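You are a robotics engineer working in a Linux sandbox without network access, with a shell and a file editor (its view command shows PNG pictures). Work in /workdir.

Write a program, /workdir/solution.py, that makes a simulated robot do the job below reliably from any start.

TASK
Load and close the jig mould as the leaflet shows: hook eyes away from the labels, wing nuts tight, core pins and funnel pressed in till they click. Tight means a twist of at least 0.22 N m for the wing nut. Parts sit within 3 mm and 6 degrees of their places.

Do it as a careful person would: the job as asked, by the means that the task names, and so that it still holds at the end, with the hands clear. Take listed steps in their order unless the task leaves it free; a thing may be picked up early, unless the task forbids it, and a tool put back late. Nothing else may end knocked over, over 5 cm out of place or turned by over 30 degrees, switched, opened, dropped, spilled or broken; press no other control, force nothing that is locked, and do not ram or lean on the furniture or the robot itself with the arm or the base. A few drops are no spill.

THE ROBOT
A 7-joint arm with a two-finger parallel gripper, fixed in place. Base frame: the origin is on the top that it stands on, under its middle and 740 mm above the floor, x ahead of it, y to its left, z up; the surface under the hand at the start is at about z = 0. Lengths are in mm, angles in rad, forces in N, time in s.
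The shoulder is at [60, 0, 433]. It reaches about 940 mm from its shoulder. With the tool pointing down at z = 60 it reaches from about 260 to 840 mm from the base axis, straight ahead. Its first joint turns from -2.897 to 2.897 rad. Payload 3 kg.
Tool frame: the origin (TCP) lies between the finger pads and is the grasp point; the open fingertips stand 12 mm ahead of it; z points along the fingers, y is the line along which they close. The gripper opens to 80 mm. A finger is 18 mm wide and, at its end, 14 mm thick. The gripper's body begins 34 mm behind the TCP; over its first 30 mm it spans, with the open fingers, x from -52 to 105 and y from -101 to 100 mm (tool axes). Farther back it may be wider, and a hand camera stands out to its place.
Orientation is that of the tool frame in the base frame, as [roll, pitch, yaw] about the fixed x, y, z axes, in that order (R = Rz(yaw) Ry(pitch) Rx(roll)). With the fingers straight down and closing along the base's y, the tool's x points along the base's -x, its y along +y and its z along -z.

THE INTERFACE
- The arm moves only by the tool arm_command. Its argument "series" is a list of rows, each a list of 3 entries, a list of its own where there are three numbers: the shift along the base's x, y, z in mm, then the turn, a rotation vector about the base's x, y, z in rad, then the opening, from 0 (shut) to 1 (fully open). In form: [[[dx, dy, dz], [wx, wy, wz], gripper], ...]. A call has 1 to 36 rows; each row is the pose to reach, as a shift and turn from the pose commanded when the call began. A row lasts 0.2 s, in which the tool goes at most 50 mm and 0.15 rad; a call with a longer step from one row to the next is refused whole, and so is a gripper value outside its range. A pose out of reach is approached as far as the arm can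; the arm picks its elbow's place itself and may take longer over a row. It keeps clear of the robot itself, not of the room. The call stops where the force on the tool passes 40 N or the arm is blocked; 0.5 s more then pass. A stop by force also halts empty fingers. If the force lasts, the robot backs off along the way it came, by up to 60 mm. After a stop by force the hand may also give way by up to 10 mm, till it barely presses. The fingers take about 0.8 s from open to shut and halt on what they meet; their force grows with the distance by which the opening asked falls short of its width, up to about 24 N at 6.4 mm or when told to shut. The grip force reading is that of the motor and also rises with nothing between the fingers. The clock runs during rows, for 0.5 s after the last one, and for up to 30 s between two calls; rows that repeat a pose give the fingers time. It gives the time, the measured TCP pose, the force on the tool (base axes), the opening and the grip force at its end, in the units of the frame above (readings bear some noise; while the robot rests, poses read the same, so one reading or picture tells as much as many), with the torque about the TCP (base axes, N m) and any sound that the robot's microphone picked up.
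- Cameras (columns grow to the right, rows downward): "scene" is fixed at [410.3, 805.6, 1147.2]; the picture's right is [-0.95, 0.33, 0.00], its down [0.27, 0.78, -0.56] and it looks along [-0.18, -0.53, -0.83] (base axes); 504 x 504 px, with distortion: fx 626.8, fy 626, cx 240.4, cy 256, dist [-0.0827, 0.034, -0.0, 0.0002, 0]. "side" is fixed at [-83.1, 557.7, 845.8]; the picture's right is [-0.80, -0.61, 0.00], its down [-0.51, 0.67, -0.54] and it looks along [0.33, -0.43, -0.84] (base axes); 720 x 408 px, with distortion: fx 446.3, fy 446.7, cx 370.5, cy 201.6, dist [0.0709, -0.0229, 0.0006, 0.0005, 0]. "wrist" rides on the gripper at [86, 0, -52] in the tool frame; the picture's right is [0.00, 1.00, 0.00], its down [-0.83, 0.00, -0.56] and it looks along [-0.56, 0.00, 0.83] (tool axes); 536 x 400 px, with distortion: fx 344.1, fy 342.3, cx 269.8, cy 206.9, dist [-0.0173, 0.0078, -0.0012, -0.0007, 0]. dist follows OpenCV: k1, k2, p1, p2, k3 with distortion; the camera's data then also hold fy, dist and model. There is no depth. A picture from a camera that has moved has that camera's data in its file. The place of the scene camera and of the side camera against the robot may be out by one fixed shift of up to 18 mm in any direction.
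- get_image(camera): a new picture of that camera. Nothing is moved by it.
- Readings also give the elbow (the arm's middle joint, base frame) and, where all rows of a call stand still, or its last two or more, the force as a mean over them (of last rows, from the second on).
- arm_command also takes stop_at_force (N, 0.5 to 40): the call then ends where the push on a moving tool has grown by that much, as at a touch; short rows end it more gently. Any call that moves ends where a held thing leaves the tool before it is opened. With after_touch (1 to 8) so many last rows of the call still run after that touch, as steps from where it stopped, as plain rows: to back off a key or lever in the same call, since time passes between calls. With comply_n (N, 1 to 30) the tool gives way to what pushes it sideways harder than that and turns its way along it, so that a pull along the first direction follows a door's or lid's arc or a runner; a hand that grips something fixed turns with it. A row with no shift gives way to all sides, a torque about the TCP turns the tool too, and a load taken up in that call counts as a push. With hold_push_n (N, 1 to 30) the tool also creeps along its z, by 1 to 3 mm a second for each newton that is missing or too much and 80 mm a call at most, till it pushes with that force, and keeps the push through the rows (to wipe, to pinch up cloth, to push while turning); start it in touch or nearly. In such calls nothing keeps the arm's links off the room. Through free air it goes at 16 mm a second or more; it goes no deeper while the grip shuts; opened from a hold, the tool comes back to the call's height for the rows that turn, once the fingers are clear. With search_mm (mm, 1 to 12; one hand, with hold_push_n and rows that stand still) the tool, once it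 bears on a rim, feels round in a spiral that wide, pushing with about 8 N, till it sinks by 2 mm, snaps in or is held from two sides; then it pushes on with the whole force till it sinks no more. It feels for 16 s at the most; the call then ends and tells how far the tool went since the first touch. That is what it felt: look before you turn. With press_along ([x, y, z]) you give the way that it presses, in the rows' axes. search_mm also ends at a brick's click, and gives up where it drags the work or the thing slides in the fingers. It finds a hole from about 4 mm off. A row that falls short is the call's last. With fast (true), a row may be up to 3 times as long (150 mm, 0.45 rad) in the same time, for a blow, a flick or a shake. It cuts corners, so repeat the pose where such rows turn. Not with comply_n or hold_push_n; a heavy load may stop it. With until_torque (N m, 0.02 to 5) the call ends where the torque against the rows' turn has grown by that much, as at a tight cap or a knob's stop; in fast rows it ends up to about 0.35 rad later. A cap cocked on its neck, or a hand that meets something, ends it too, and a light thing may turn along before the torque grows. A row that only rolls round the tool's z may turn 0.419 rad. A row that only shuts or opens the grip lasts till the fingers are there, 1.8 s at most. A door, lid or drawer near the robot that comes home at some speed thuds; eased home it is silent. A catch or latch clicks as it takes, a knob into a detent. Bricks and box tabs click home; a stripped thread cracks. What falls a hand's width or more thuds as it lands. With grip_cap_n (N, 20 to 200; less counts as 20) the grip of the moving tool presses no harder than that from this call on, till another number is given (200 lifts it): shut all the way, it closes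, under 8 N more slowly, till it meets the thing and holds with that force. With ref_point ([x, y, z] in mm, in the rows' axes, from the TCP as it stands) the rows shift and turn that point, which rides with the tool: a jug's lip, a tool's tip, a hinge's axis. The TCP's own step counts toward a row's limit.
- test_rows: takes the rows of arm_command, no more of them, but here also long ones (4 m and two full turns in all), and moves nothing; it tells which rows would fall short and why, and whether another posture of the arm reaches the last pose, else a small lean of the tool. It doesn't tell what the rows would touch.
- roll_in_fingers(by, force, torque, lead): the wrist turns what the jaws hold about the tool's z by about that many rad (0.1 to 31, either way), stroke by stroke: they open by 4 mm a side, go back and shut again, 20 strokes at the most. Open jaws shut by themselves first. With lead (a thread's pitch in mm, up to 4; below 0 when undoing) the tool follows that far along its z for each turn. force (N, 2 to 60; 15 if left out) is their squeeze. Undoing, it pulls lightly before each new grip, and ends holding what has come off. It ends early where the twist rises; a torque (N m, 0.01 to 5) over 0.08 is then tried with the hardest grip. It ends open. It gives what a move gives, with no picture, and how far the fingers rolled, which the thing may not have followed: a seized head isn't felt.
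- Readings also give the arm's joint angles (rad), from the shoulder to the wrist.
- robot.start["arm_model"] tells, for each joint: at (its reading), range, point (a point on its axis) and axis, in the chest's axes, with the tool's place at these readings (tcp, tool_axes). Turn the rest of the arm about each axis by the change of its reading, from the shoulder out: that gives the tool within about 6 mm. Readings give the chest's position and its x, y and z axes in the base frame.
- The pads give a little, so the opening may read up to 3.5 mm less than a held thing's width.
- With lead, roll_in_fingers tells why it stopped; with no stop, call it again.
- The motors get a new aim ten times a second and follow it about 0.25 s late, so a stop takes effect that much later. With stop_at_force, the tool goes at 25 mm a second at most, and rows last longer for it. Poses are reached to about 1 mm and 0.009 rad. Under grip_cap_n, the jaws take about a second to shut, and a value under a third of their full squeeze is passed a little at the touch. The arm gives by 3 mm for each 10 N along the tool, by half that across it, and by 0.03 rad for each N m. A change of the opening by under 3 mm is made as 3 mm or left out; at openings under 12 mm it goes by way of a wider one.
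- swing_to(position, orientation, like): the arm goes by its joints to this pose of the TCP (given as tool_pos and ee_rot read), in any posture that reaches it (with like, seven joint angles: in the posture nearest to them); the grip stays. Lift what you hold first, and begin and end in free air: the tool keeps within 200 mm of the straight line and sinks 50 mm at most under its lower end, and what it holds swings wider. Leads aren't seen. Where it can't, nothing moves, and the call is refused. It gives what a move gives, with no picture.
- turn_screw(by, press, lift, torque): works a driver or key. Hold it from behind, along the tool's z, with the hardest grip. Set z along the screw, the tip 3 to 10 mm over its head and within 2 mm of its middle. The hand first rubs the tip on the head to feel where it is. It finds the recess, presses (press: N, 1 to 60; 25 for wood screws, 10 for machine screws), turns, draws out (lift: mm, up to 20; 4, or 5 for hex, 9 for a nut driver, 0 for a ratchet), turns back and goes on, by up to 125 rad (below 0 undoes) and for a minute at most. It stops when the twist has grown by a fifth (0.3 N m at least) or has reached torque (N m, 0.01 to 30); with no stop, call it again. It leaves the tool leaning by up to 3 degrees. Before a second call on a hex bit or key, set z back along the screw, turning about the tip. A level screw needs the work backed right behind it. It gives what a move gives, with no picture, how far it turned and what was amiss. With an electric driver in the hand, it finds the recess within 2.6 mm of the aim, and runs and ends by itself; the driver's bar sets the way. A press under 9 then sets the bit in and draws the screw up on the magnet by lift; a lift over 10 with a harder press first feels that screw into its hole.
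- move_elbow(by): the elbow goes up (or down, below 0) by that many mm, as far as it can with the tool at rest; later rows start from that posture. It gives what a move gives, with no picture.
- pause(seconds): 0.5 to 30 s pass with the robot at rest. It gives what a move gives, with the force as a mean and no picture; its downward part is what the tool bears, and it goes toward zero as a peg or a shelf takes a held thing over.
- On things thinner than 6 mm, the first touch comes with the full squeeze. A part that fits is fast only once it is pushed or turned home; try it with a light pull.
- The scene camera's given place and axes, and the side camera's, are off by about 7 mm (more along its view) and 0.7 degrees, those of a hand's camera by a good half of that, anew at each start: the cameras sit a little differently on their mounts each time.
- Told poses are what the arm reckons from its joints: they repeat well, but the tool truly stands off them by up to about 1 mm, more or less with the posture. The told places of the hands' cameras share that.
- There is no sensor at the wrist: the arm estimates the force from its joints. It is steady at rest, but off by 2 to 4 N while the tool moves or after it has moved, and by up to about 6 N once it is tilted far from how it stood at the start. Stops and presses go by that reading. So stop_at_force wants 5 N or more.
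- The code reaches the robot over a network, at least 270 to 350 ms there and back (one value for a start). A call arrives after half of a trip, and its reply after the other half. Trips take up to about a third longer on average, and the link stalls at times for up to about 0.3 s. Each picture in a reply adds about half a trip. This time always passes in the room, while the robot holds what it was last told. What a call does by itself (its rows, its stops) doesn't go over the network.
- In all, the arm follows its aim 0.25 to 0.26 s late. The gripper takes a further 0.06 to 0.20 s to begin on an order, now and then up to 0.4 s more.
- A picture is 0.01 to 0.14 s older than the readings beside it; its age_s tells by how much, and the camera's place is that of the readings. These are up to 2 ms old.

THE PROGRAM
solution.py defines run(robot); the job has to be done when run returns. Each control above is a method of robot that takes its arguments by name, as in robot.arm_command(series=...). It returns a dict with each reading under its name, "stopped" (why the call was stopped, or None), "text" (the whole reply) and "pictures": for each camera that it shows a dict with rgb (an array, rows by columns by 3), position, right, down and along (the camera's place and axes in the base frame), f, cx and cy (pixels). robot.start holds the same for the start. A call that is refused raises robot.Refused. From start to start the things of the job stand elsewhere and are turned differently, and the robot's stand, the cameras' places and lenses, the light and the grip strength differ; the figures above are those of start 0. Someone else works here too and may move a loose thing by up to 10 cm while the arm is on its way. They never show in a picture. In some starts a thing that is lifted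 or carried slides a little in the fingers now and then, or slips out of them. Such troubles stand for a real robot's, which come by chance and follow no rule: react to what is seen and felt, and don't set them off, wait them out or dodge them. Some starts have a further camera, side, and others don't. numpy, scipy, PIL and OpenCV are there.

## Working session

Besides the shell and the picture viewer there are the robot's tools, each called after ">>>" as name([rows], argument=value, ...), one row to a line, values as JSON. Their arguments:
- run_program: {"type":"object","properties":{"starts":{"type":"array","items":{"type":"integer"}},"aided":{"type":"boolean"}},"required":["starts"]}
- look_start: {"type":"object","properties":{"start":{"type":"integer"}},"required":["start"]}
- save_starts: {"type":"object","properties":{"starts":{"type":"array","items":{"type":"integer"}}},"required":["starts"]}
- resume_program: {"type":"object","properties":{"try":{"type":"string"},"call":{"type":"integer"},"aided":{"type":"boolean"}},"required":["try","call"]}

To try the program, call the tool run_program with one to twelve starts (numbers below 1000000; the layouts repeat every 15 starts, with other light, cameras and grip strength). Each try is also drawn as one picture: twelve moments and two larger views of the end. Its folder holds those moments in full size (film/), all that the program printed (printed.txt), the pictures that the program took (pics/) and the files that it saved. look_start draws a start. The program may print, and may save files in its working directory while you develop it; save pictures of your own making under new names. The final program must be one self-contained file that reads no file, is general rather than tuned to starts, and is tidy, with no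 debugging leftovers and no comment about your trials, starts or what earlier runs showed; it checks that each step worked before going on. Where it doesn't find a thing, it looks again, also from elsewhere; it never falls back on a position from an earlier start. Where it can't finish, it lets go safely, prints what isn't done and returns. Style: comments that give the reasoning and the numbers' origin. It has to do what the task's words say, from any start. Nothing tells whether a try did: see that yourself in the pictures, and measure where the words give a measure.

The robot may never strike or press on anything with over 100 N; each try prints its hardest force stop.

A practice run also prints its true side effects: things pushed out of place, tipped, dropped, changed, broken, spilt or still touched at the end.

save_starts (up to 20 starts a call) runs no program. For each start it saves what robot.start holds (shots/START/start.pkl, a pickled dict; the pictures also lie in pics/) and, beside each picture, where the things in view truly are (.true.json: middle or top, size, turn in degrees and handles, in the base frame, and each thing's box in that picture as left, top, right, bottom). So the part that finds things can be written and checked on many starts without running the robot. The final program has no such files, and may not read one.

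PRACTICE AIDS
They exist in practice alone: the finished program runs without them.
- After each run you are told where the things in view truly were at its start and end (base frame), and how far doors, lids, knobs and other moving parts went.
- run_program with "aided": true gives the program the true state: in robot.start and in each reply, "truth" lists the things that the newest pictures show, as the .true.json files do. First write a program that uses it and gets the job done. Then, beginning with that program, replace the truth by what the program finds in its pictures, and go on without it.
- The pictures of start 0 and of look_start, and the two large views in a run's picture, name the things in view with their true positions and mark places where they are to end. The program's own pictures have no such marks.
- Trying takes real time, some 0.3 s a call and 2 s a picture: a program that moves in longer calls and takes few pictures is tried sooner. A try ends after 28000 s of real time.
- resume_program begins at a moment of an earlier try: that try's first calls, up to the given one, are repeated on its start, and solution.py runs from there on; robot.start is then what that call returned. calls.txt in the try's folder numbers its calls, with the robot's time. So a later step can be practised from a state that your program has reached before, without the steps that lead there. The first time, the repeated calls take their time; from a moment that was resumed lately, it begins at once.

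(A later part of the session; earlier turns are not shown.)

View /workdir/view/m1.png

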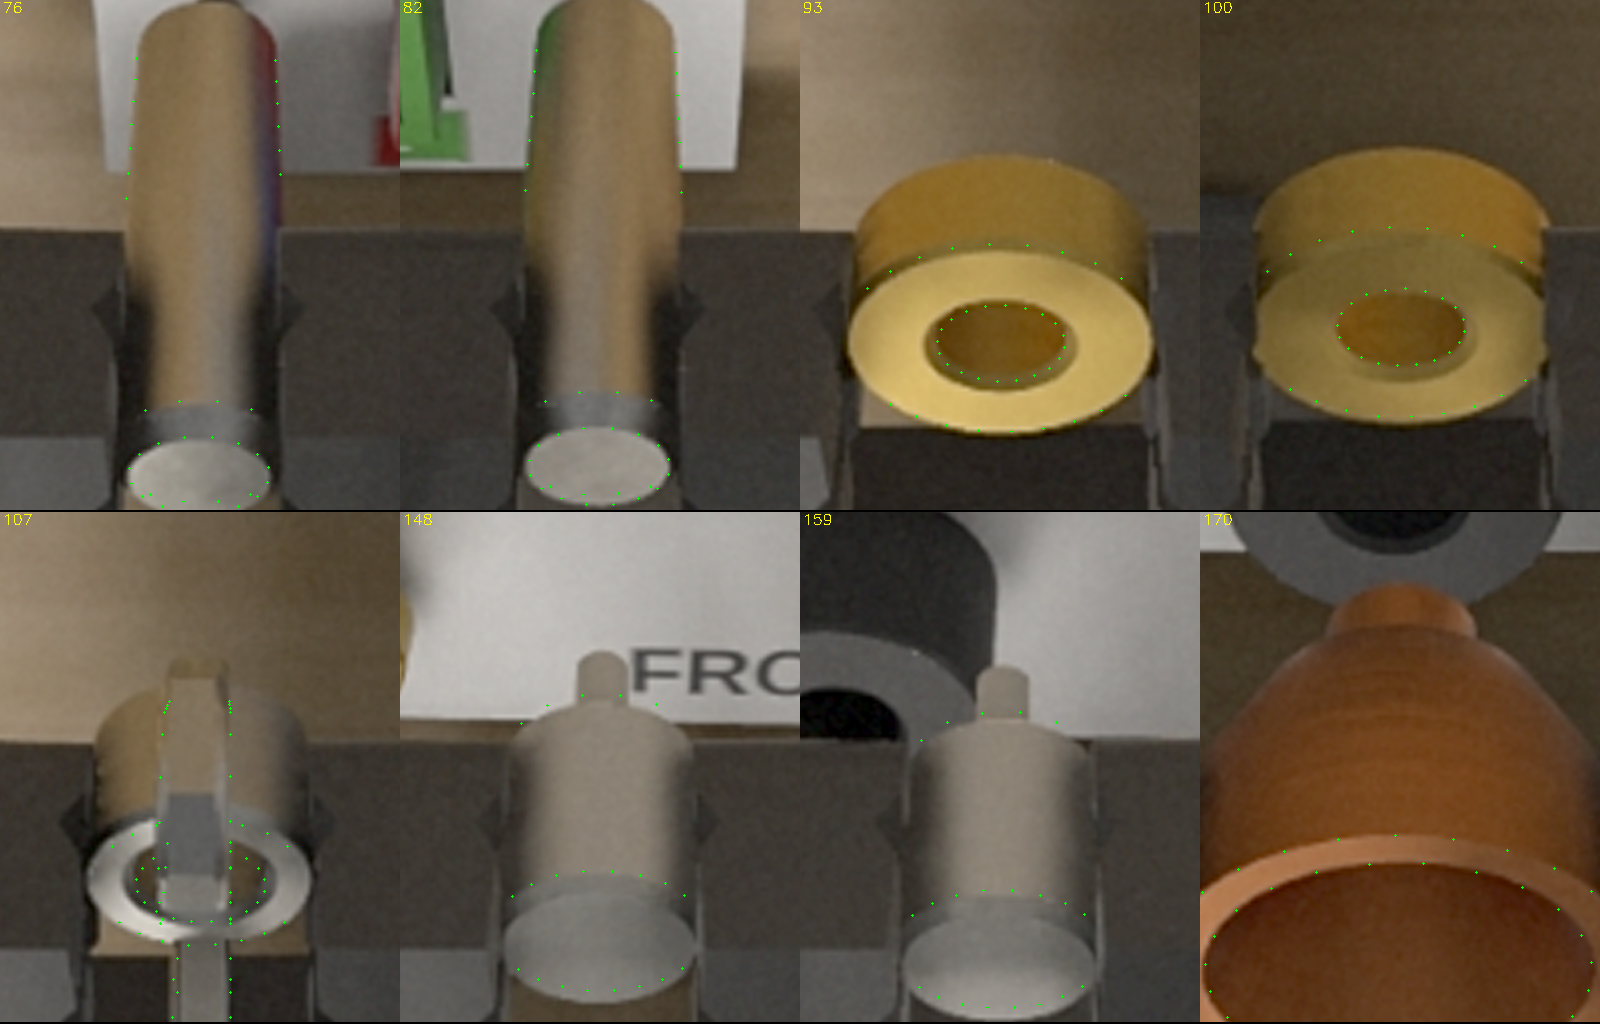

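```bash
cd /workdir; ls; ls dev; wc -l src/*; cat dev/build.sh; cat dev/res.sh; cat dev/lg.sh; cat dev/ed.py; cat dev/dbg.py
```

```text
dev
log.txt
pics
runs
shots
solution.py
src
start0
view
base0.py
base1.py
build.sh
cal.pk
cam.py
ctl.py
d5.py
dbg.py
ed.py
fit2.py
fit3.py
fit4.py
fit5.py
fitbase.py
fitbase2.py
geo.py
kin.py
leaf.py
lg.sh
mont.py
off.py
off2.py
off3.py
res.sh
t1.py
t10.py
t11.py
t12.py
t13.py
t14.py
t2.py
t3.py
t4.py
t5.py
t6.py
t7.py
t8.py
t9.py
t_prec.py
t_tour.py
topng.py
tour.py
vz.py
x0.npy
x1.npy
  163 src/a_geometry.py
  178 src/b_shapes.py
  270 src/c_vision.py
  222 src/d_arm.py
  272 src/e_bench.py
  263 src/f_hands.py
  361 src/g_job.py
 1729 total
#!/bin/bash
cd /workdir; cat src/*.py "$@" > solution.py
#!/bin/bash
# usage: res.sh rundir step [extra python line]   -> builds solution.py for resume and prints the call number
cd /workdir; f=$(ls -d runs/$1* | head -1); st=$(find $f -name "state_$(printf %02d $2).pk")
dev/build.sh dev/dbg.py
python - "$st" >> solution.py <<'P'
import sys,zlib,base64
print('STATE =',repr(base64.b64encode(zlib.compress(open(sys.argv[1],'rb').read())).decode()))
P
echo "$3" >> solution.py; echo $f; grep -h "== $2 " $(find $f -name log.txt)
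#!/bin/bash
# lg.sh [run prefix] : compact log
cd /workdir; d=$(ls -d runs/$1* | tail -1); echo $d
sed -e 's/stopped in row \([0-9]*\): the force on the tool changed.*/TOUCH\1/; s/stopped in row \([0-9]*\): the force on the tool passed.*/LIMIT\1/; s/stop_at_force/sf/; s/hold_push_n/hp/; s/[{}'"'"']//g; s/  */ /g; s/\[ /[/g; s/ \]/]/g' $d/log.txt | cut -c1-${W:-150}
def sub(f,a,b,n=1):
    f='/workdir/'+f; s=open(f).read(); assert s.count(a)>=1,(f,a); open(f,'w').write(s.replace(a,b) if n==0 else s.replace(a,b,n))
def cut(f,a,b,new):
    f='/workdir/'+f; s=open(f).read(); i=s.index(a); j=s.index(b,i+1) if b else len(s); open(f,'w').write(s[:i]+new+s[j:])


# ---- development only
import pickle as _pk, time as _tm, functools as _ft, traceback as _tb
np.set_printoptions(precision=2, suppress=True, linewidth=200)
_LOG = open('log.txt', 'w'); _S = dict(n=0, calls=0, truth=[], job=None, t0=_tm.process_time(), w0=_tm.time())
def L(*a): print(f"[{_S['calls']}]", *a, file=_LOG, flush=True)
def P6(T): return np.r_[T[:3, 3], np.degrees(Rotation.from_matrix(T[:3, :3]).as_euler('xyz'))].round(1)
_TN = {'mould base': 'mould base', 'cover': 'mould cover', 'hook': 'heavy jig hook', 'dowel': 'dowel pin', 'washer': 'thick washer', 'wing nut': 'wing nut'}
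_H = {'mould base': 31.5, 'cover': 15.8, 'hook': 1.1, 'dowel': 20, 'washer': 4, 'wing nut': 10.5}
def vs(thing):
    c = apply(thing.place, [0, 0, _H.get(thing.name, 9)])
    T = [t for t in _S['truth'] if t['name'] == _TN.get(thing.name, 'cavity insert' if 'insert' in thing.name else '')]
    if not T: return ''
    t = min(T, key=lambda t: np.linalg.norm(c - t['centre']))
    return f"err {(c - t['centre']).round(1)} {np.degrees(wrapped(yaw_of(thing.place) - np.radians(t['yaw']))) if thing.name in KINDS and KINDS[thing.name].period else 0:.1f}"
class _Robot:
    def __init__(s, r): s.r = r; s.start = r.start; s.Refused = r.Refused
    def __getattr__(s, name):
        f = getattr(s.r, name)
        def call(**k):
            _S['calls'] += 1; r = f(**k)
            if r.get('truth'): _S['truth'] = r['truth']
            if name == 'arm_command':
                o = {a: b for a, b in k.items() if a not in ('series', 'press_along')}
                x = [w for w in ('heard', 'left the tool', 'out of reach') if w in r['text']]
                if o.keys() - {'until_torque'} or x or r['stopped']:
                    L('   cmd', o, 'z', round(r['tool_pos'][2] + _S['job'].arm.error[2], 1), 'F', r['force'], 'T', r['torque'][2], 'w', r['width'], (r['stopped'] or '')[:60], *[r['text'][r['text'].index(w):][:30].split('\n')[0] for w in x])
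            if name == 'swing_to': L('   swing', r['joint angles'])
            if name == 'test_rows' and 'short' in r['text'] and TESTS: L('   test', len(k['series']), r['text'][:330].replace('\n', ' '))
            return r
        return call
def _wrap(cls, name, after=None, before=None):
    f = getattr(cls, name)
    @_ft.wraps(f)
    def g(self, *a, **k):
        if before: before(self, *a, **k)
        r = f(self, *a, **k)
        if after: after(self, r, *a, **k)
        return r
    setattr(cls, name, g)
def _look(b, v, without=None):
    _S['n'] += 1
    c = dict(v.picture, tool=v.tool, width=v.opening, mount=b.mount, wood=b.wood, truth=_S['truth'], call=_S['calls'], in_hand=b.in_hand,
             things=[(t.name, t.place, t.seat, t is b.held, t is without) for t in b.things])
    _pk.dump(c, open(f"v{_S['n']:03d}.pkl", 'wb'))
_wrap(Bench, 'look', _look)
def _survey(b, r, wanted):
    L('survey', len(b.views), 'views; mount', P6(inverse(TOLD_MOUNT) @ b.mount), 'strangers', len(b.strangers), 'cpu', round(_tm.process_time() - _S['t0']))
    L('   ', '; '.join(f"{t.name} {t.place[0,3]:.0f},{t.place[1,3]:.0f},{np.degrees(yaw_of(t.place)):.0f}" for t in b.things if t.seat is None))
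_wrap(Bench, 'survey', _survey)
_wrap(Bench, 'measure', lambda b, r, t, *a: L(f" v{_S['n']} measure", t.name, r, vs(t)))
_wrap(Bench, 'measure_mould', lambda b, r, v: L(f" v{_S['n']} mould", round(r, 2), b.mould.place[:3, 3], round(np.degrees(yaw_of(b.mould.place)), 2)))
_wrap(Bench, 'measure_held', lambda b, r, v: L(f" v{_S['n']} held", round(r, 2), P6(b.in_hand @ _S['job'].hands.grip.place), vs(b.held)))
_wrap(Hands, 'pick', lambda h, r, t, g: L(' picked', t.name, P6(g.place), 'w', h.arm.width, 'q', h.arm.joints))
_wrap(Hands, 'let_go', None, lambda h, s, m: L(' let go at', round(h.above(s), 1)))
_wrap(Job, 'push_home', lambda j, r, *a: L(' pushed', round(r[0], 1), r[1]))
_wrap(Job, 'inspect', lambda j, r, t: L(f" v{_S['n']} inspect", None if r is None else P6(r), vs(t)))
_wrap(Job, 'measure_nut', lambda j, r, t: L(f" v{_S['n']} nut gap", round(r, 2), round(np.degrees(yaw_of(t.place))), vs(t)))
_wrap(Job, 'leave_nut', lambda j, r, t: L(f" borne {r:.2f} w {_S['w']}"), lambda j, t: _S.update(w=j.arm.width))
_wrap(Job, 'wrist_range', lambda j, r: L(' range', np.array(r)))
_wrap(Bench, 'follow', lambda b, r, t, *a: L(f" v{_S['n']} follow", t.name, P6(t.place), vs(t)))
_wrap(Hands, 'slide', lambda h, r, t, s, *a: L(' slid', t.name, np.array(s), r), lambda h, t, s, *a: L(' slide', t.name, P6(t.place), np.array(s)))
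_SH = {k: v for k, v in globals().items() if isinstance(v, Shape)}
class _P(_pk.Pickler):
    def persistent_id(s, o):
        if isinstance(o, Shape): return next(k for k, v in _SH.items() if v is o)
        if isinstance(o, _Robot): return 'robot'
        if isinstance(o, View): return 'view'
        if isinstance(o, (Job, Arm, Bench, Hands)): return type(o).__name__
        if isinstance(o, (Thing, Chain, Grip)):
            if id(o) in s.seen: return ('ref', id(o))
            s.seen[id(o)] = o; return ('obj', id(o), type(o).__name__, o.__dict__)
def _save(job, k):
    with open(f'state_{k:02d}.pk', 'wb') as f:
        p = _P(f); p.seen = {}
        p.dump(dict(step=k, call=_S['calls'], n=_S['n'], parts=[{a: b for a, b in o.__dict__.items() if a != 'reading'} for o in (job, job.arm, job.bench, job.hands)]))
def _load(job, robot):
    import io, base64, zlib
    seen = {}
    class U(_pk.Unpickler):
        def persistent_load(s, i):
            if isinstance(i, str): return {**_SH, 'robot': robot, 'view': None, 'Job': job, 'Arm': job.arm, 'Bench': job.bench, 'Hands': job.hands}[i]
            if i[0] == 'obj':
                seen[i[1]] = o = object.__new__(globals()[i[2]]); o.__dict__.update(i[3])
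            return seen[i[1]]
    d = U(io.BytesIO(zlib.decompress(base64.b64decode(STATE)))).load()
    for o, p in zip((job, job.arm, job.bench, job.hands), d['parts']): o.__dict__.update(p)
    job.bench.views = []; _S.update(calls=d['call'], n=d['n']); return d['step']
_steps = Job.steps
def _logged(job):
    first = _load(job, job.arm.robot) if STATE else 0
    def step(k, name, method, *a):
        _save(job, k); L('==', k, name, 't', job.arm.reading['time_s'], 'cpu', round(_tm.process_time() - _S['t0']), 'wall', round(_tm.time() - _S['w0']))
        method(*a)
    S = [(s[0], step, k, *s) for k, s in enumerate(_steps(job))]
    return [s for s in S[first:STOP] if s[2] not in SKIP]
Job.steps = _logged
_chain = Chain.__init__
Chain.__init__ = lambda c, start: None if STATE else _chain(c, start)
_wrap(Job, '__init__', lambda j, r, *a: _S.update(job=j))
_run, _print = run, print
def print(*a, **k):
    _print(*a, **k)
    if 'file' not in k: L('!!', *a)
def run(robot):
    try: _run(_Robot(robot))
    except Exception: print(_tb.format_exc()[-900:])
STOP, STATE, SKIP, TESTS = None, None, (), True
```

```bash
cd /workdir; cat src/a_geometry*; cat src/b_shapes*
```

```text
"""Load and close the jig mould.

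The leaflet's order is kept: inserts, hooks, dowels, cover, washers, wing nuts, core pins, funnel.

Everything is measured with the wrist camera, by fitting the edges of the parts' shapes to its
pictures. A part is measured from close by before it is gripped, then again in the fingers together
with the mould, and a third time in its place after it was let go. Lengths are in mm, angles in rad,
forces in N. A pose is a 4 x 4 matrix in the robot's base frame unless its name says otherwise.
"""
import itertools

import cv2
import numpy as np
from scipy.ndimage import map_coordinates
from scipy.spatial.transform import Rotation

PI = np.pi
inverse = np.linalg.inv


class Trouble(Exception):
    """A step did not work out; the caller may try it again or give up."""


class NoWay(Trouble):
    """The arm cannot get to a pose."""


class Lost(Trouble):
    """A thing is not where it was thought to be."""


# ----------------------------------------------------------------------------------------------
# Poses and boxes
# ----------------------------------------------------------------------------------------------

DOWN = np.diag([-1.0, 1.0, -1.0, 1.0])  # the tool with its fingers down and its camera towards -x
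AXIS = np.array([60.0, 0.0])  # where the arm's first joint stands


def pose(x=0.0, y=0.0, z=0.0, yaw=0.0):
    c, s = np.cos(yaw), np.sin(yaw)
    return np.array([[c, -s, 0, x], [s, c, 0, y], [0, 0, 1, z], [0, 0, 0, 1.0]])


def turn(vector):
    """The pose that turns by a rotation vector."""
    result = np.eye(4)
    result[:3, :3] = cv2.Rodrigues(np.array(vector, float))[0]
    return result


def hand(x, y, z, yaw, lean=0.0):
    """A tool pose; at yaw 0 the camera is on the -x side, and a lean over 0 lifts the camera."""
    return pose(x, y, z, yaw) @ DOWN @ turn([0, lean, 0])


def shifted(place, x=0.0, y=0.0, z=0.0):
    """The pose moved along the base's axes."""
    return pose(x, y, z) @ place


def at_height(place, z):
    return shifted(place, z=z - place[2, 3])


def spun(place, angle):
    """The pose turned about the upright through its own origin."""
    return pose(*place[:3, 3], angle) @ pose(*-place[:3, 3]) @ place


def apply(place, points):
    return np.asarray(points, float) @ place[:3, :3].T + place[:3, 3]


def yaw_of(place):
    """The heading, taken from the y axis, which a lean of the hand leaves level."""
    return np.arctan2(-place[0, 1], place[1, 1])


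def tilt_of(place):
    return np.arccos(min(1.0, abs(place[2, 2])))


def turn_between(a, b):
    return Rotation.from_matrix(b[:3, :3] @ a[:3, :3].T).as_rotvec()


def distance(a, b):
    return np.linalg.norm(a[:3, 3] - b[:3, 3])


def wrapped(angle):
    return (angle + PI) % (2 * PI) - PI


def unit(vectors):
    vectors = np.asarray(vectors, float)
    return vectors / np.maximum(np.linalg.norm(vectors, axis=-1, keepdims=True), 1e-9)


def between(start, path, step, step_angle=0.13):
    """Poses along straight lines through the path, at most step mm and step_angle rad apart."""
    poses = []
    for end in path:
        spin, shift = turn_between(start, end), end[:3, 3] - start[:3, 3]
        count = int(np.ceil(max(np.linalg.norm(shift) / step, np.linalg.norm(spin) / step_angle, 1)))
        for share in np.arange(1, count + 1) / count:
            poses.append(turn(spin * share) @ start)
            poses[-1][:3, 3] = start[:3, 3] + shift * share
        start = end
    return poses


def to_polar(place):
    """Radius and azimuth about the arm's axis, height, yaw, and the tilt about the tool's x and y."""
    x, y = place[:2, 3] - AXIS
    tipping = np.cross([0, 0, -1.0], place[:3, 2])
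    tipping = unit(tipping) * np.arccos(np.clip(-place[2, 2], -1, 1))
    upright = turn(-tipping) @ place
    return np.r_[np.hypot(x, y), np.arctan2(y, x), place[2, 3], yaw_of(upright), (tipping @ upright[:3, :3])[:2]]


def from_polar(values):
    radius, azimuth, z, yaw, roll, lean = values
    x, y = AXIS + radius * np.array([np.cos(azimuth), np.sin(azimuth)])
    return pose(x, y, z, yaw) @ DOWN @ turn([roll, lean, 0])


def arc(start, end):
    """Poses between two polar ones: the way leads round the robot, not through it."""
    change = np.abs(end - start)
    length = np.linalg.norm([change[0], change[1] * max(start[0], end[0]), change[2]])
    count = int(np.ceil(max(length / 40, np.linalg.norm(change[3:]) / 0.12, 1)))
    return [from_polar(start + (end - start) * k / count) for k in range(1, count + 1)]


def boxes(*spans):
    """Boxes from (x0, x1, y0, y1, z0, z1), each as four rows: middle, then three half edges."""
    spans = np.array(spans, float).reshape(-1, 3, 2)
    return np.concatenate([spans.mean(2)[:, None], np.diff(spans) / 2 * np.eye(3)], 1)


def moved(place, solids):
    result = solids @ place[:3, :3].T
    result[:, 0] += place[:3, 3]
    return result


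def gap(first, second):
    """The least distance between two sets of boxes (a lower bound, by separating axes)."""
    if not len(first) or not len(second):
        return np.inf
    sizes = [np.linalg.norm(solids[:, 1:], axis=(1, 2)) for solids in (first, second)]
    rough = np.linalg.norm(first[:, None, 0] - second[None, :, 0], axis=2) - sizes[0][:, None] - sizes[1]
    i, j = np.nonzero(rough <= max(rough.min(), 30))
    a, b = first[i], second[j]
    axes = unit(np.concatenate([a[:, 1:], b[:, 1:], np.cross(a[:, 1:, None], b[:, None, 1:]).reshape(-1, 9, 3)], 1))
    reach = np.abs(axes @ np.concatenate([a[:, 1:], b[:, 1:]], 1).transpose(0, 2, 1)).sum(2)
    apart = np.abs(np.einsum("nak,nk->na", axes, a[:, 0] - b[:, 0])) - reach
    return np.where(reach > 1e-3, apart, -np.inf).max(1).min()


# ----------------------------------------------------------------------------------------------
# The shapes of the things, measured in pictures of them. The origin is under a thing's middle;
# on the mould, x runs along the row of pockets and y away from the labels.
# ----------------------------------------------------------------------------------------------

def line(start, end, step=4.0):
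    """Samples of an edge, each as a point and a direction. Corners are left out: they are blurred."""
    start, end = np.array(start, float), np.array(end, float)
    count = max(1, round(np.linalg.norm(end - start) / step))
    shares = (np.arange(count)[:, None] + 0.5) / count
    return np.c_[start + (end - start) * shares, np.tile(unit(end - start), (count, 1))]


def outline(corners, z, step=4.0):
    return np.vstack([line((*a, z), (*b, z), step) for a, b in zip(corners, corners[1:])])


def rectangle(x0, x1, y0, y1, z, step=4.0):
    return outline([(x0, y0), (x1, y0), (x1, y1), (x0, y1), (x0, y0)], z, step)


def circle(x, y, z, radius, count=16, first=0.0, last=2 * PI):
    angles = first + (np.arange(count) + 0.5) * (last - first) / count
    c, s = np.cos(angles), np.sin(angles)
    return np.c_[x + radius * c, y + radius * s, 0 * c + z, -s, c, 0 * c]


class Shape:
    """Sharp edges, and the solid blocks, upright rounds (x, y, radius, z0, z1) and wire of a thing."""

    def __init__(self, edges=(), blocks=(), rounds=(), wire=None, bounds=None):
        self.edges = np.vstack([np.zeros((0, 6)), *edges])
        self.blocks, self.rounds, self.wire = np.reshape(blocks, (-1, 6)), np.reshape(rounds, (-1, 5)), wire
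        solids = [*self.blocks, *[(x - r, x + r, y - r, y + r, z0, z1) for x, y, r, z0, z1 in self.rounds]]
        self.boxes = boxes(*solids) if bounds is None else bounds
        self.top = (self.boxes[:, 0, 2] + np.abs(self.boxes[:, 1:, 2]).sum(1)).max()

    def contours(self, eye):
        """The sharp edges, and the outlines of the round pieces as seen from the eye."""
        edges = [self.edges]
        for x, y, radius, z0, z1 in self.rounds:
            away = np.hypot(eye[0] - x, eye[1] - y)
            if away > 2 * radius:
                for angle in np.arctan2(eye[1] - y, eye[0] - x) + np.arccos(radius / away) * np.array([-1, 1]):
                    side = x + radius * np.cos(angle), y + radius * np.sin(angle)
                    edges.append(line((*side, z0 + 1.5), (*side, z1 - 1.5), 2.5))
        if self.wire is not None:
            aside = WIRE_RADIUS * unit(np.cross(self.wire[:, 3:], eye - self.wire[:, :3]))
            edges += [self.wire + np.c_[side * aside, 0 * aside] for side in (-1, 1)]
        return np.vstack(edges)

    def hides(self, points, eye, margin):
        """Which points lie behind the thing, grown by the margin, as seen from the eye."""
        ray = eye - points
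        ray[np.abs(ray) < 1e-6] = 1e-6
        hidden = np.zeros(len(points), bool)
        for block in self.blocks:
            a, b = (block[::2] - margin - points) / ray, (block[1::2] + margin - points) / ray
            hidden |= np.minimum(a, b).max(1).clip(0) < np.maximum(a, b).min(1).clip(None, 1)
        for x, y, radius, z0, z1 in self.rounds:
            a, b = (z0 - margin - points[:, 2]) / ray[:, 2], (z1 + margin - points[:, 2]) / ray[:, 2]
            first, last = np.minimum(a, b).clip(0), np.maximum(a, b).clip(None, 1)
            nearest = (((x, y) - points[:, :2]) * ray[:, :2]).sum(1) / (ray[:, :2] ** 2).sum(1)
            closest = points[:, :2] + np.clip(nearest, first, last)[:, None] * ray[:, :2]
            hidden |= (first < last) & (np.linalg.norm(closest - (x, y), axis=1) < radius + margin)
        return hidden


POCKETS = (-72.0, -24.0, 24.0, 72.0)
ENDS = (-113.0, 113.0)  # x of the studs and of the dowels
STUD_Y, DOWEL_Y, LABEL_Y, BOSS_Y = -20.0, 24.0, -45.0, -10.0
PIN_X, PIN_Y = -5.0, 23.2  # a core pin's hole, from the middle of its pocket
WIRE_RADIUS = 1.0

BASE = Shape([rectangle(-130, 130, -52, 52, 26, 6)]
             + [rectangle(x - 16.65, x + 16.65, -36.6, 36.6, 26, 8) for x in POCKETS]
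             + [rectangle(x - 17.9, x + 17.9, -50.5, -39.3, 26, 7) for x in POCKETS]
             + [circle(x, DOWEL_Y, 26, 6.25) for x in ENDS],
             [(-130, 130, -52, 52, 0, 26)], [(x, STUD_Y, 3.9, 26, 63) for x in ENDS])
INSERT = Shape([outline([(side * x, y) for x, y in corners], 18, 3) for side in (-1, 1) for corners in
                ([(0, -36), (16, -36), (16, -3), (11.7, -3), (11.7, -31.8), (0, -31.8)],
                 [(0, 36), (16, 36), (16, 15), (11.7, 15), (11.7, 29.2), (0, 29.2)])]
               + [circle(0, -20, 18, 5.7), *[line((-16, y, 0), (16, y, 0), 3) for y in (-36, 36)]]
               + [line((x, y, 0), (x, y, 18), 2) for x in (-16, 16) for y in (-36, 36)],
               [(-16, 16, -36, 36, 0, 15), (-16, 16, -36, -31.8, 0, 18), (-16, 16, 29.2, 36, 0, 18)],
               bounds=boxes((-16, 16, -36, 36, 0, 18)))
HOOK = Shape(wire=np.vstack([line((-9, 26, 1.1), (-9, -16.5, 1.1), 2.5), circle(0, -16.5, 1.1, 9, 12, PI, 2 * PI),
                             line((9, -16.5, 1.1), (8.4, -10, 1.1), 2.5), line((-8, 27, 1.1), (2, 27, 1.1), 1.2),
                             circle(5.9, 27, 1.1, 2.9, 10, -2.4, 2.4)]), bounds=boxes((-10, 10, -26.5, 30.5, 0, 2.2)))
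DOWEL = Shape([circle(0, 0, 40, 4.5), circle(0, 0, 38.5, 6)], rounds=[(0, 0, 6, 0, 38.5)])
COVER = Shape([rectangle(-130, 130, -38, 38, 10, 5), circle(0, BOSS_Y, 31, 16, 20), circle(0, BOSS_Y, 31, 6.2, 10),
               circle(0, BOSS_Y, 10, 16, 20)]
              + [circle(x, y, 10, r) for x in ENDS for y, r in ((DOWEL_Y, 6.26), (STUD_Y, 4.67))]
              + [circle(x + PIN_X, PIN_Y, 10, 1.95, 8) for x in POCKETS],
              [(-130, 130, -38, 38, 0, 10)], [(0, BOSS_Y, 16, 10, 31)])
WASHER = Shape([circle(0, 0, 8, 10.8, 28), circle(0, 0, 8, 4.4, 20)], rounds=[(0, 0, 11, 0, 8)])
WING = [(8, 1), (12, 4), (19, 11), (19, 17), (15.5, 20.5), (11, 20.3), (7.5, 11)]  # its outline, as (x, z)
NUT = Shape([circle(0, 0, 10, 7.3, 24), circle(0, 0, 10, 4.4, 20)]
            + [line((side * x0, y, z0), (side * x1, y, z1), 2.5) for side in (-1, 1) for y in (-2, 2)
               for (x0, z0), (x1, z1) in zip(WING[1:], WING[2:])],
            [span for side in (-1, 1) for span in ((*sorted((side * 11.5, side * 18)), -2, 2, 10, 18.5),
                                                   (*sorted((side * 8, side * 12)), -2, 2, 4, 12))],
            [(0, 0, 7.7, 0, 10)], bounds=boxes((-19, 19, -2, 2, 0, 21), (-8, 8, -8, 8, 0, 10)))
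PIN = Shape([circle(0, 0, 14, 6.9, 24), circle(0, 0, 0, 7, 16)], rounds=[(0, 0, 7, 0, 14)])  # the origin is under its head
FUNNEL = Shape([circle(0, 0, 20, 15, 28), circle(0, 0, 20, 12.35, 24)],  # the origin is under its cup
               bounds=boxes((-15, 15, -15, 15, 0, 20)))
RACK = Shape([rectangle(-88, 88, -30, -8, 18, 6), rectangle(-88, 88, 21, 34, 18, 6)],
             bounds=boxes((-88, 88, -30, -8, 0, 18), (-88, 88, 21, 34, 0, 18), (-88, 88, -30, 34, 0, 6)))


SLOPE = np.array([0, np.sin(PI / 6), np.cos(PI / 6)])  # the leaflet leans back by 30 degrees
LEAFLET = Shape([line((-208, 0, 1), (208, 0, 1), 8)]
                + [line((x, 0, 1), (x, 0, 1) + 150 * SLOPE, 5) for x in (-208, 208)],
                bounds=np.array([[153 * SLOPE, (212, 0, 0), 155 * SLOPE, np.cross((2, 0, 0), SLOPE)],
                                 *boxes(*[(-212, 212, y, 180, 0, 1.7 * y) for y in (30, 60, 90, 120)])]))


def fingers(opening):
    """The fingers in the tool's frame. The edges are those of their faces towards the camera."""
    edges, blocks = [], []
    for side in (-1, 1):
        y = side * opening / 2
        edges += [line((8.75, y + side * out, 7), (8.75, y + side * out, -6), 1.3) for out in (9.4, 14.25)]
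        edges.append(line((8.75, y + side * 2, 9.3), (8.75, y + side * 9, 9.3), 0.7))
        blocks += [(-9, 9, *sorted((y, y + side * 14.5)), -8, 10),
                   (-10.5, 10.5, *sorted((y + side * 4, y + side * 27)), -34, -6)]
    return Shape(edges, blocks)


def ring(radius, z, x=0.0, y=0.0, count=8):
    return circle(x, y, z, radius, count)[:, :3]


def dots(xs, ys, z):
    return np.array([(x, y, z) for x in xs for y in ys], float)


class Kind:
    """A sort of thing, and how to know it by its colours.

    It waits at `height`, looks the same after a turn of `period` (0 if it is round) and is sought on
    a lattice of `step`. `rings` and `patches` are (tint, points); the rings lie round one upright, so
    they can be checked before the thing's turn is known.
    """

    def __init__(self, name, shape, height, period, step, rings, patches=()):
        self.name, self.shape, self.height, self.period, self.step = name, shape, height, period, step
        self.rings, self.patches, self.pivot = list(rings), list(patches), rings[0][1].mean(0) * (1, 1, 0)
        self.radius = np.linalg.norm(shape.contours(np.array([0, 0, 1e3]))[:, :2] - self.pivot[:2], axis=1).max()


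INSERT_TINTS = ("red", "blue", "yellow", "green")
KINDS = {kind.name: kind for kind in [
    Kind("mould base", BASE, 0, 2 * PI, 7, [("grey", ring(4, 26))],
         [("grey", dots((-122, 122), (-44, 0, 44), 26)), ("grey", dots((-72, -24, 24, 72), (44,), 26)),
          ("not grey", dots([x + aside for x in POCKETS for aside in (-13, 13)], (LABEL_Y,), 26)),
          ("grey", dots((-48, 0, 48), (LABEL_Y,), 26))]),
    Kind("cover", COVER, 0, 2 * PI, 4, [("dark", ring(11, 31, y=BOSS_Y)), ("grey", ring(11, 31, y=BOSS_Y)),
                                        ("not dark", ring(50, 10, y=BOSS_Y))],
         [("grey", dots((-123, -70, 70, 123), (-32, 0, 32), 10)), ("not grey", dots((-142, 142), (-25, 0, 25), 0))]),
    *[Kind(tint + " insert", INSERT, 0, 2 * PI, 2, [("grey", ring(2, 18, y=-20, count=4)), (tint, ring(11, 18, y=-20))],
           [(tint, dots((-12, 12), (0, 16, 32), 18))]) for tint in INSERT_TINTS],
    Kind("hook", HOOK, 18.3, 2 * PI, 1.3, [("thin", dots((0,), (-25.5,), 1.1)), ("wood", ring(16, 1.1, y=-25.5))],
         [("thin", HOOK.wire[17:29:2, :3]), ("thin", dots((-5, 0, 3, 8), (27,), 1.1)),
          ("thin", dots((-9,), (-14, -10, 4, 14, 22, 25), 1.1)), ("not thin", dots((-13.5, -4.5), (-15, 5, 14, 22), 1.1))]),
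    Kind("dowel", DOWEL, 7, 0, 1.5, [("grey", ring(2.5, 40)), ("wood", ring(16, 40, count=12))]),
    Kind("washer", WASHER, 0, 0, 1.5, [("yellow", ring(7.7, 8, count=12)), ("wood", ring(19, 4, count=12))]),
    Kind("wing nut", NUT, 0, PI, 1.5, [("not wood", ring(6, 10, count=12)), ("wood", ring(27, 10, count=12))],
         [("steel", np.vstack([ring(6, 10), dots((-15, -13, 13, 15), (0,), 19)]))]),
    Kind("core pin", PIN, 18, 0, 1.5, [("grey", ring(4.5, 14)), ("white", ring(4.5, 14)), ("wood", ring(19, 10, count=12))]),
    Kind("funnel", FUNNEL, 18, 0, 2, [("orange", ring(12, 20, count=12)), ("not orange", ring(25, 18, count=12))]),
    Kind("leaflet", LEAFLET, 0, 2 * PI, 8, [("grey", dots((0,), (4,), 7))],
         [("wood", dots((-200, -160, 160, 200), (-8,), 0)), ("grey", dots((-199, -100, 100, 199), (4,), 7)),
          ("grey", np.vstack([dots((-199, -100, 0, 100, 199), (up / 2,), up * 0.87) for up in (50, 100)])),
          ("not grey", np.vstack([dots((-220, 220), (0,), 0), dots((-220, 220), (15,), 26)]))]),
]}
```

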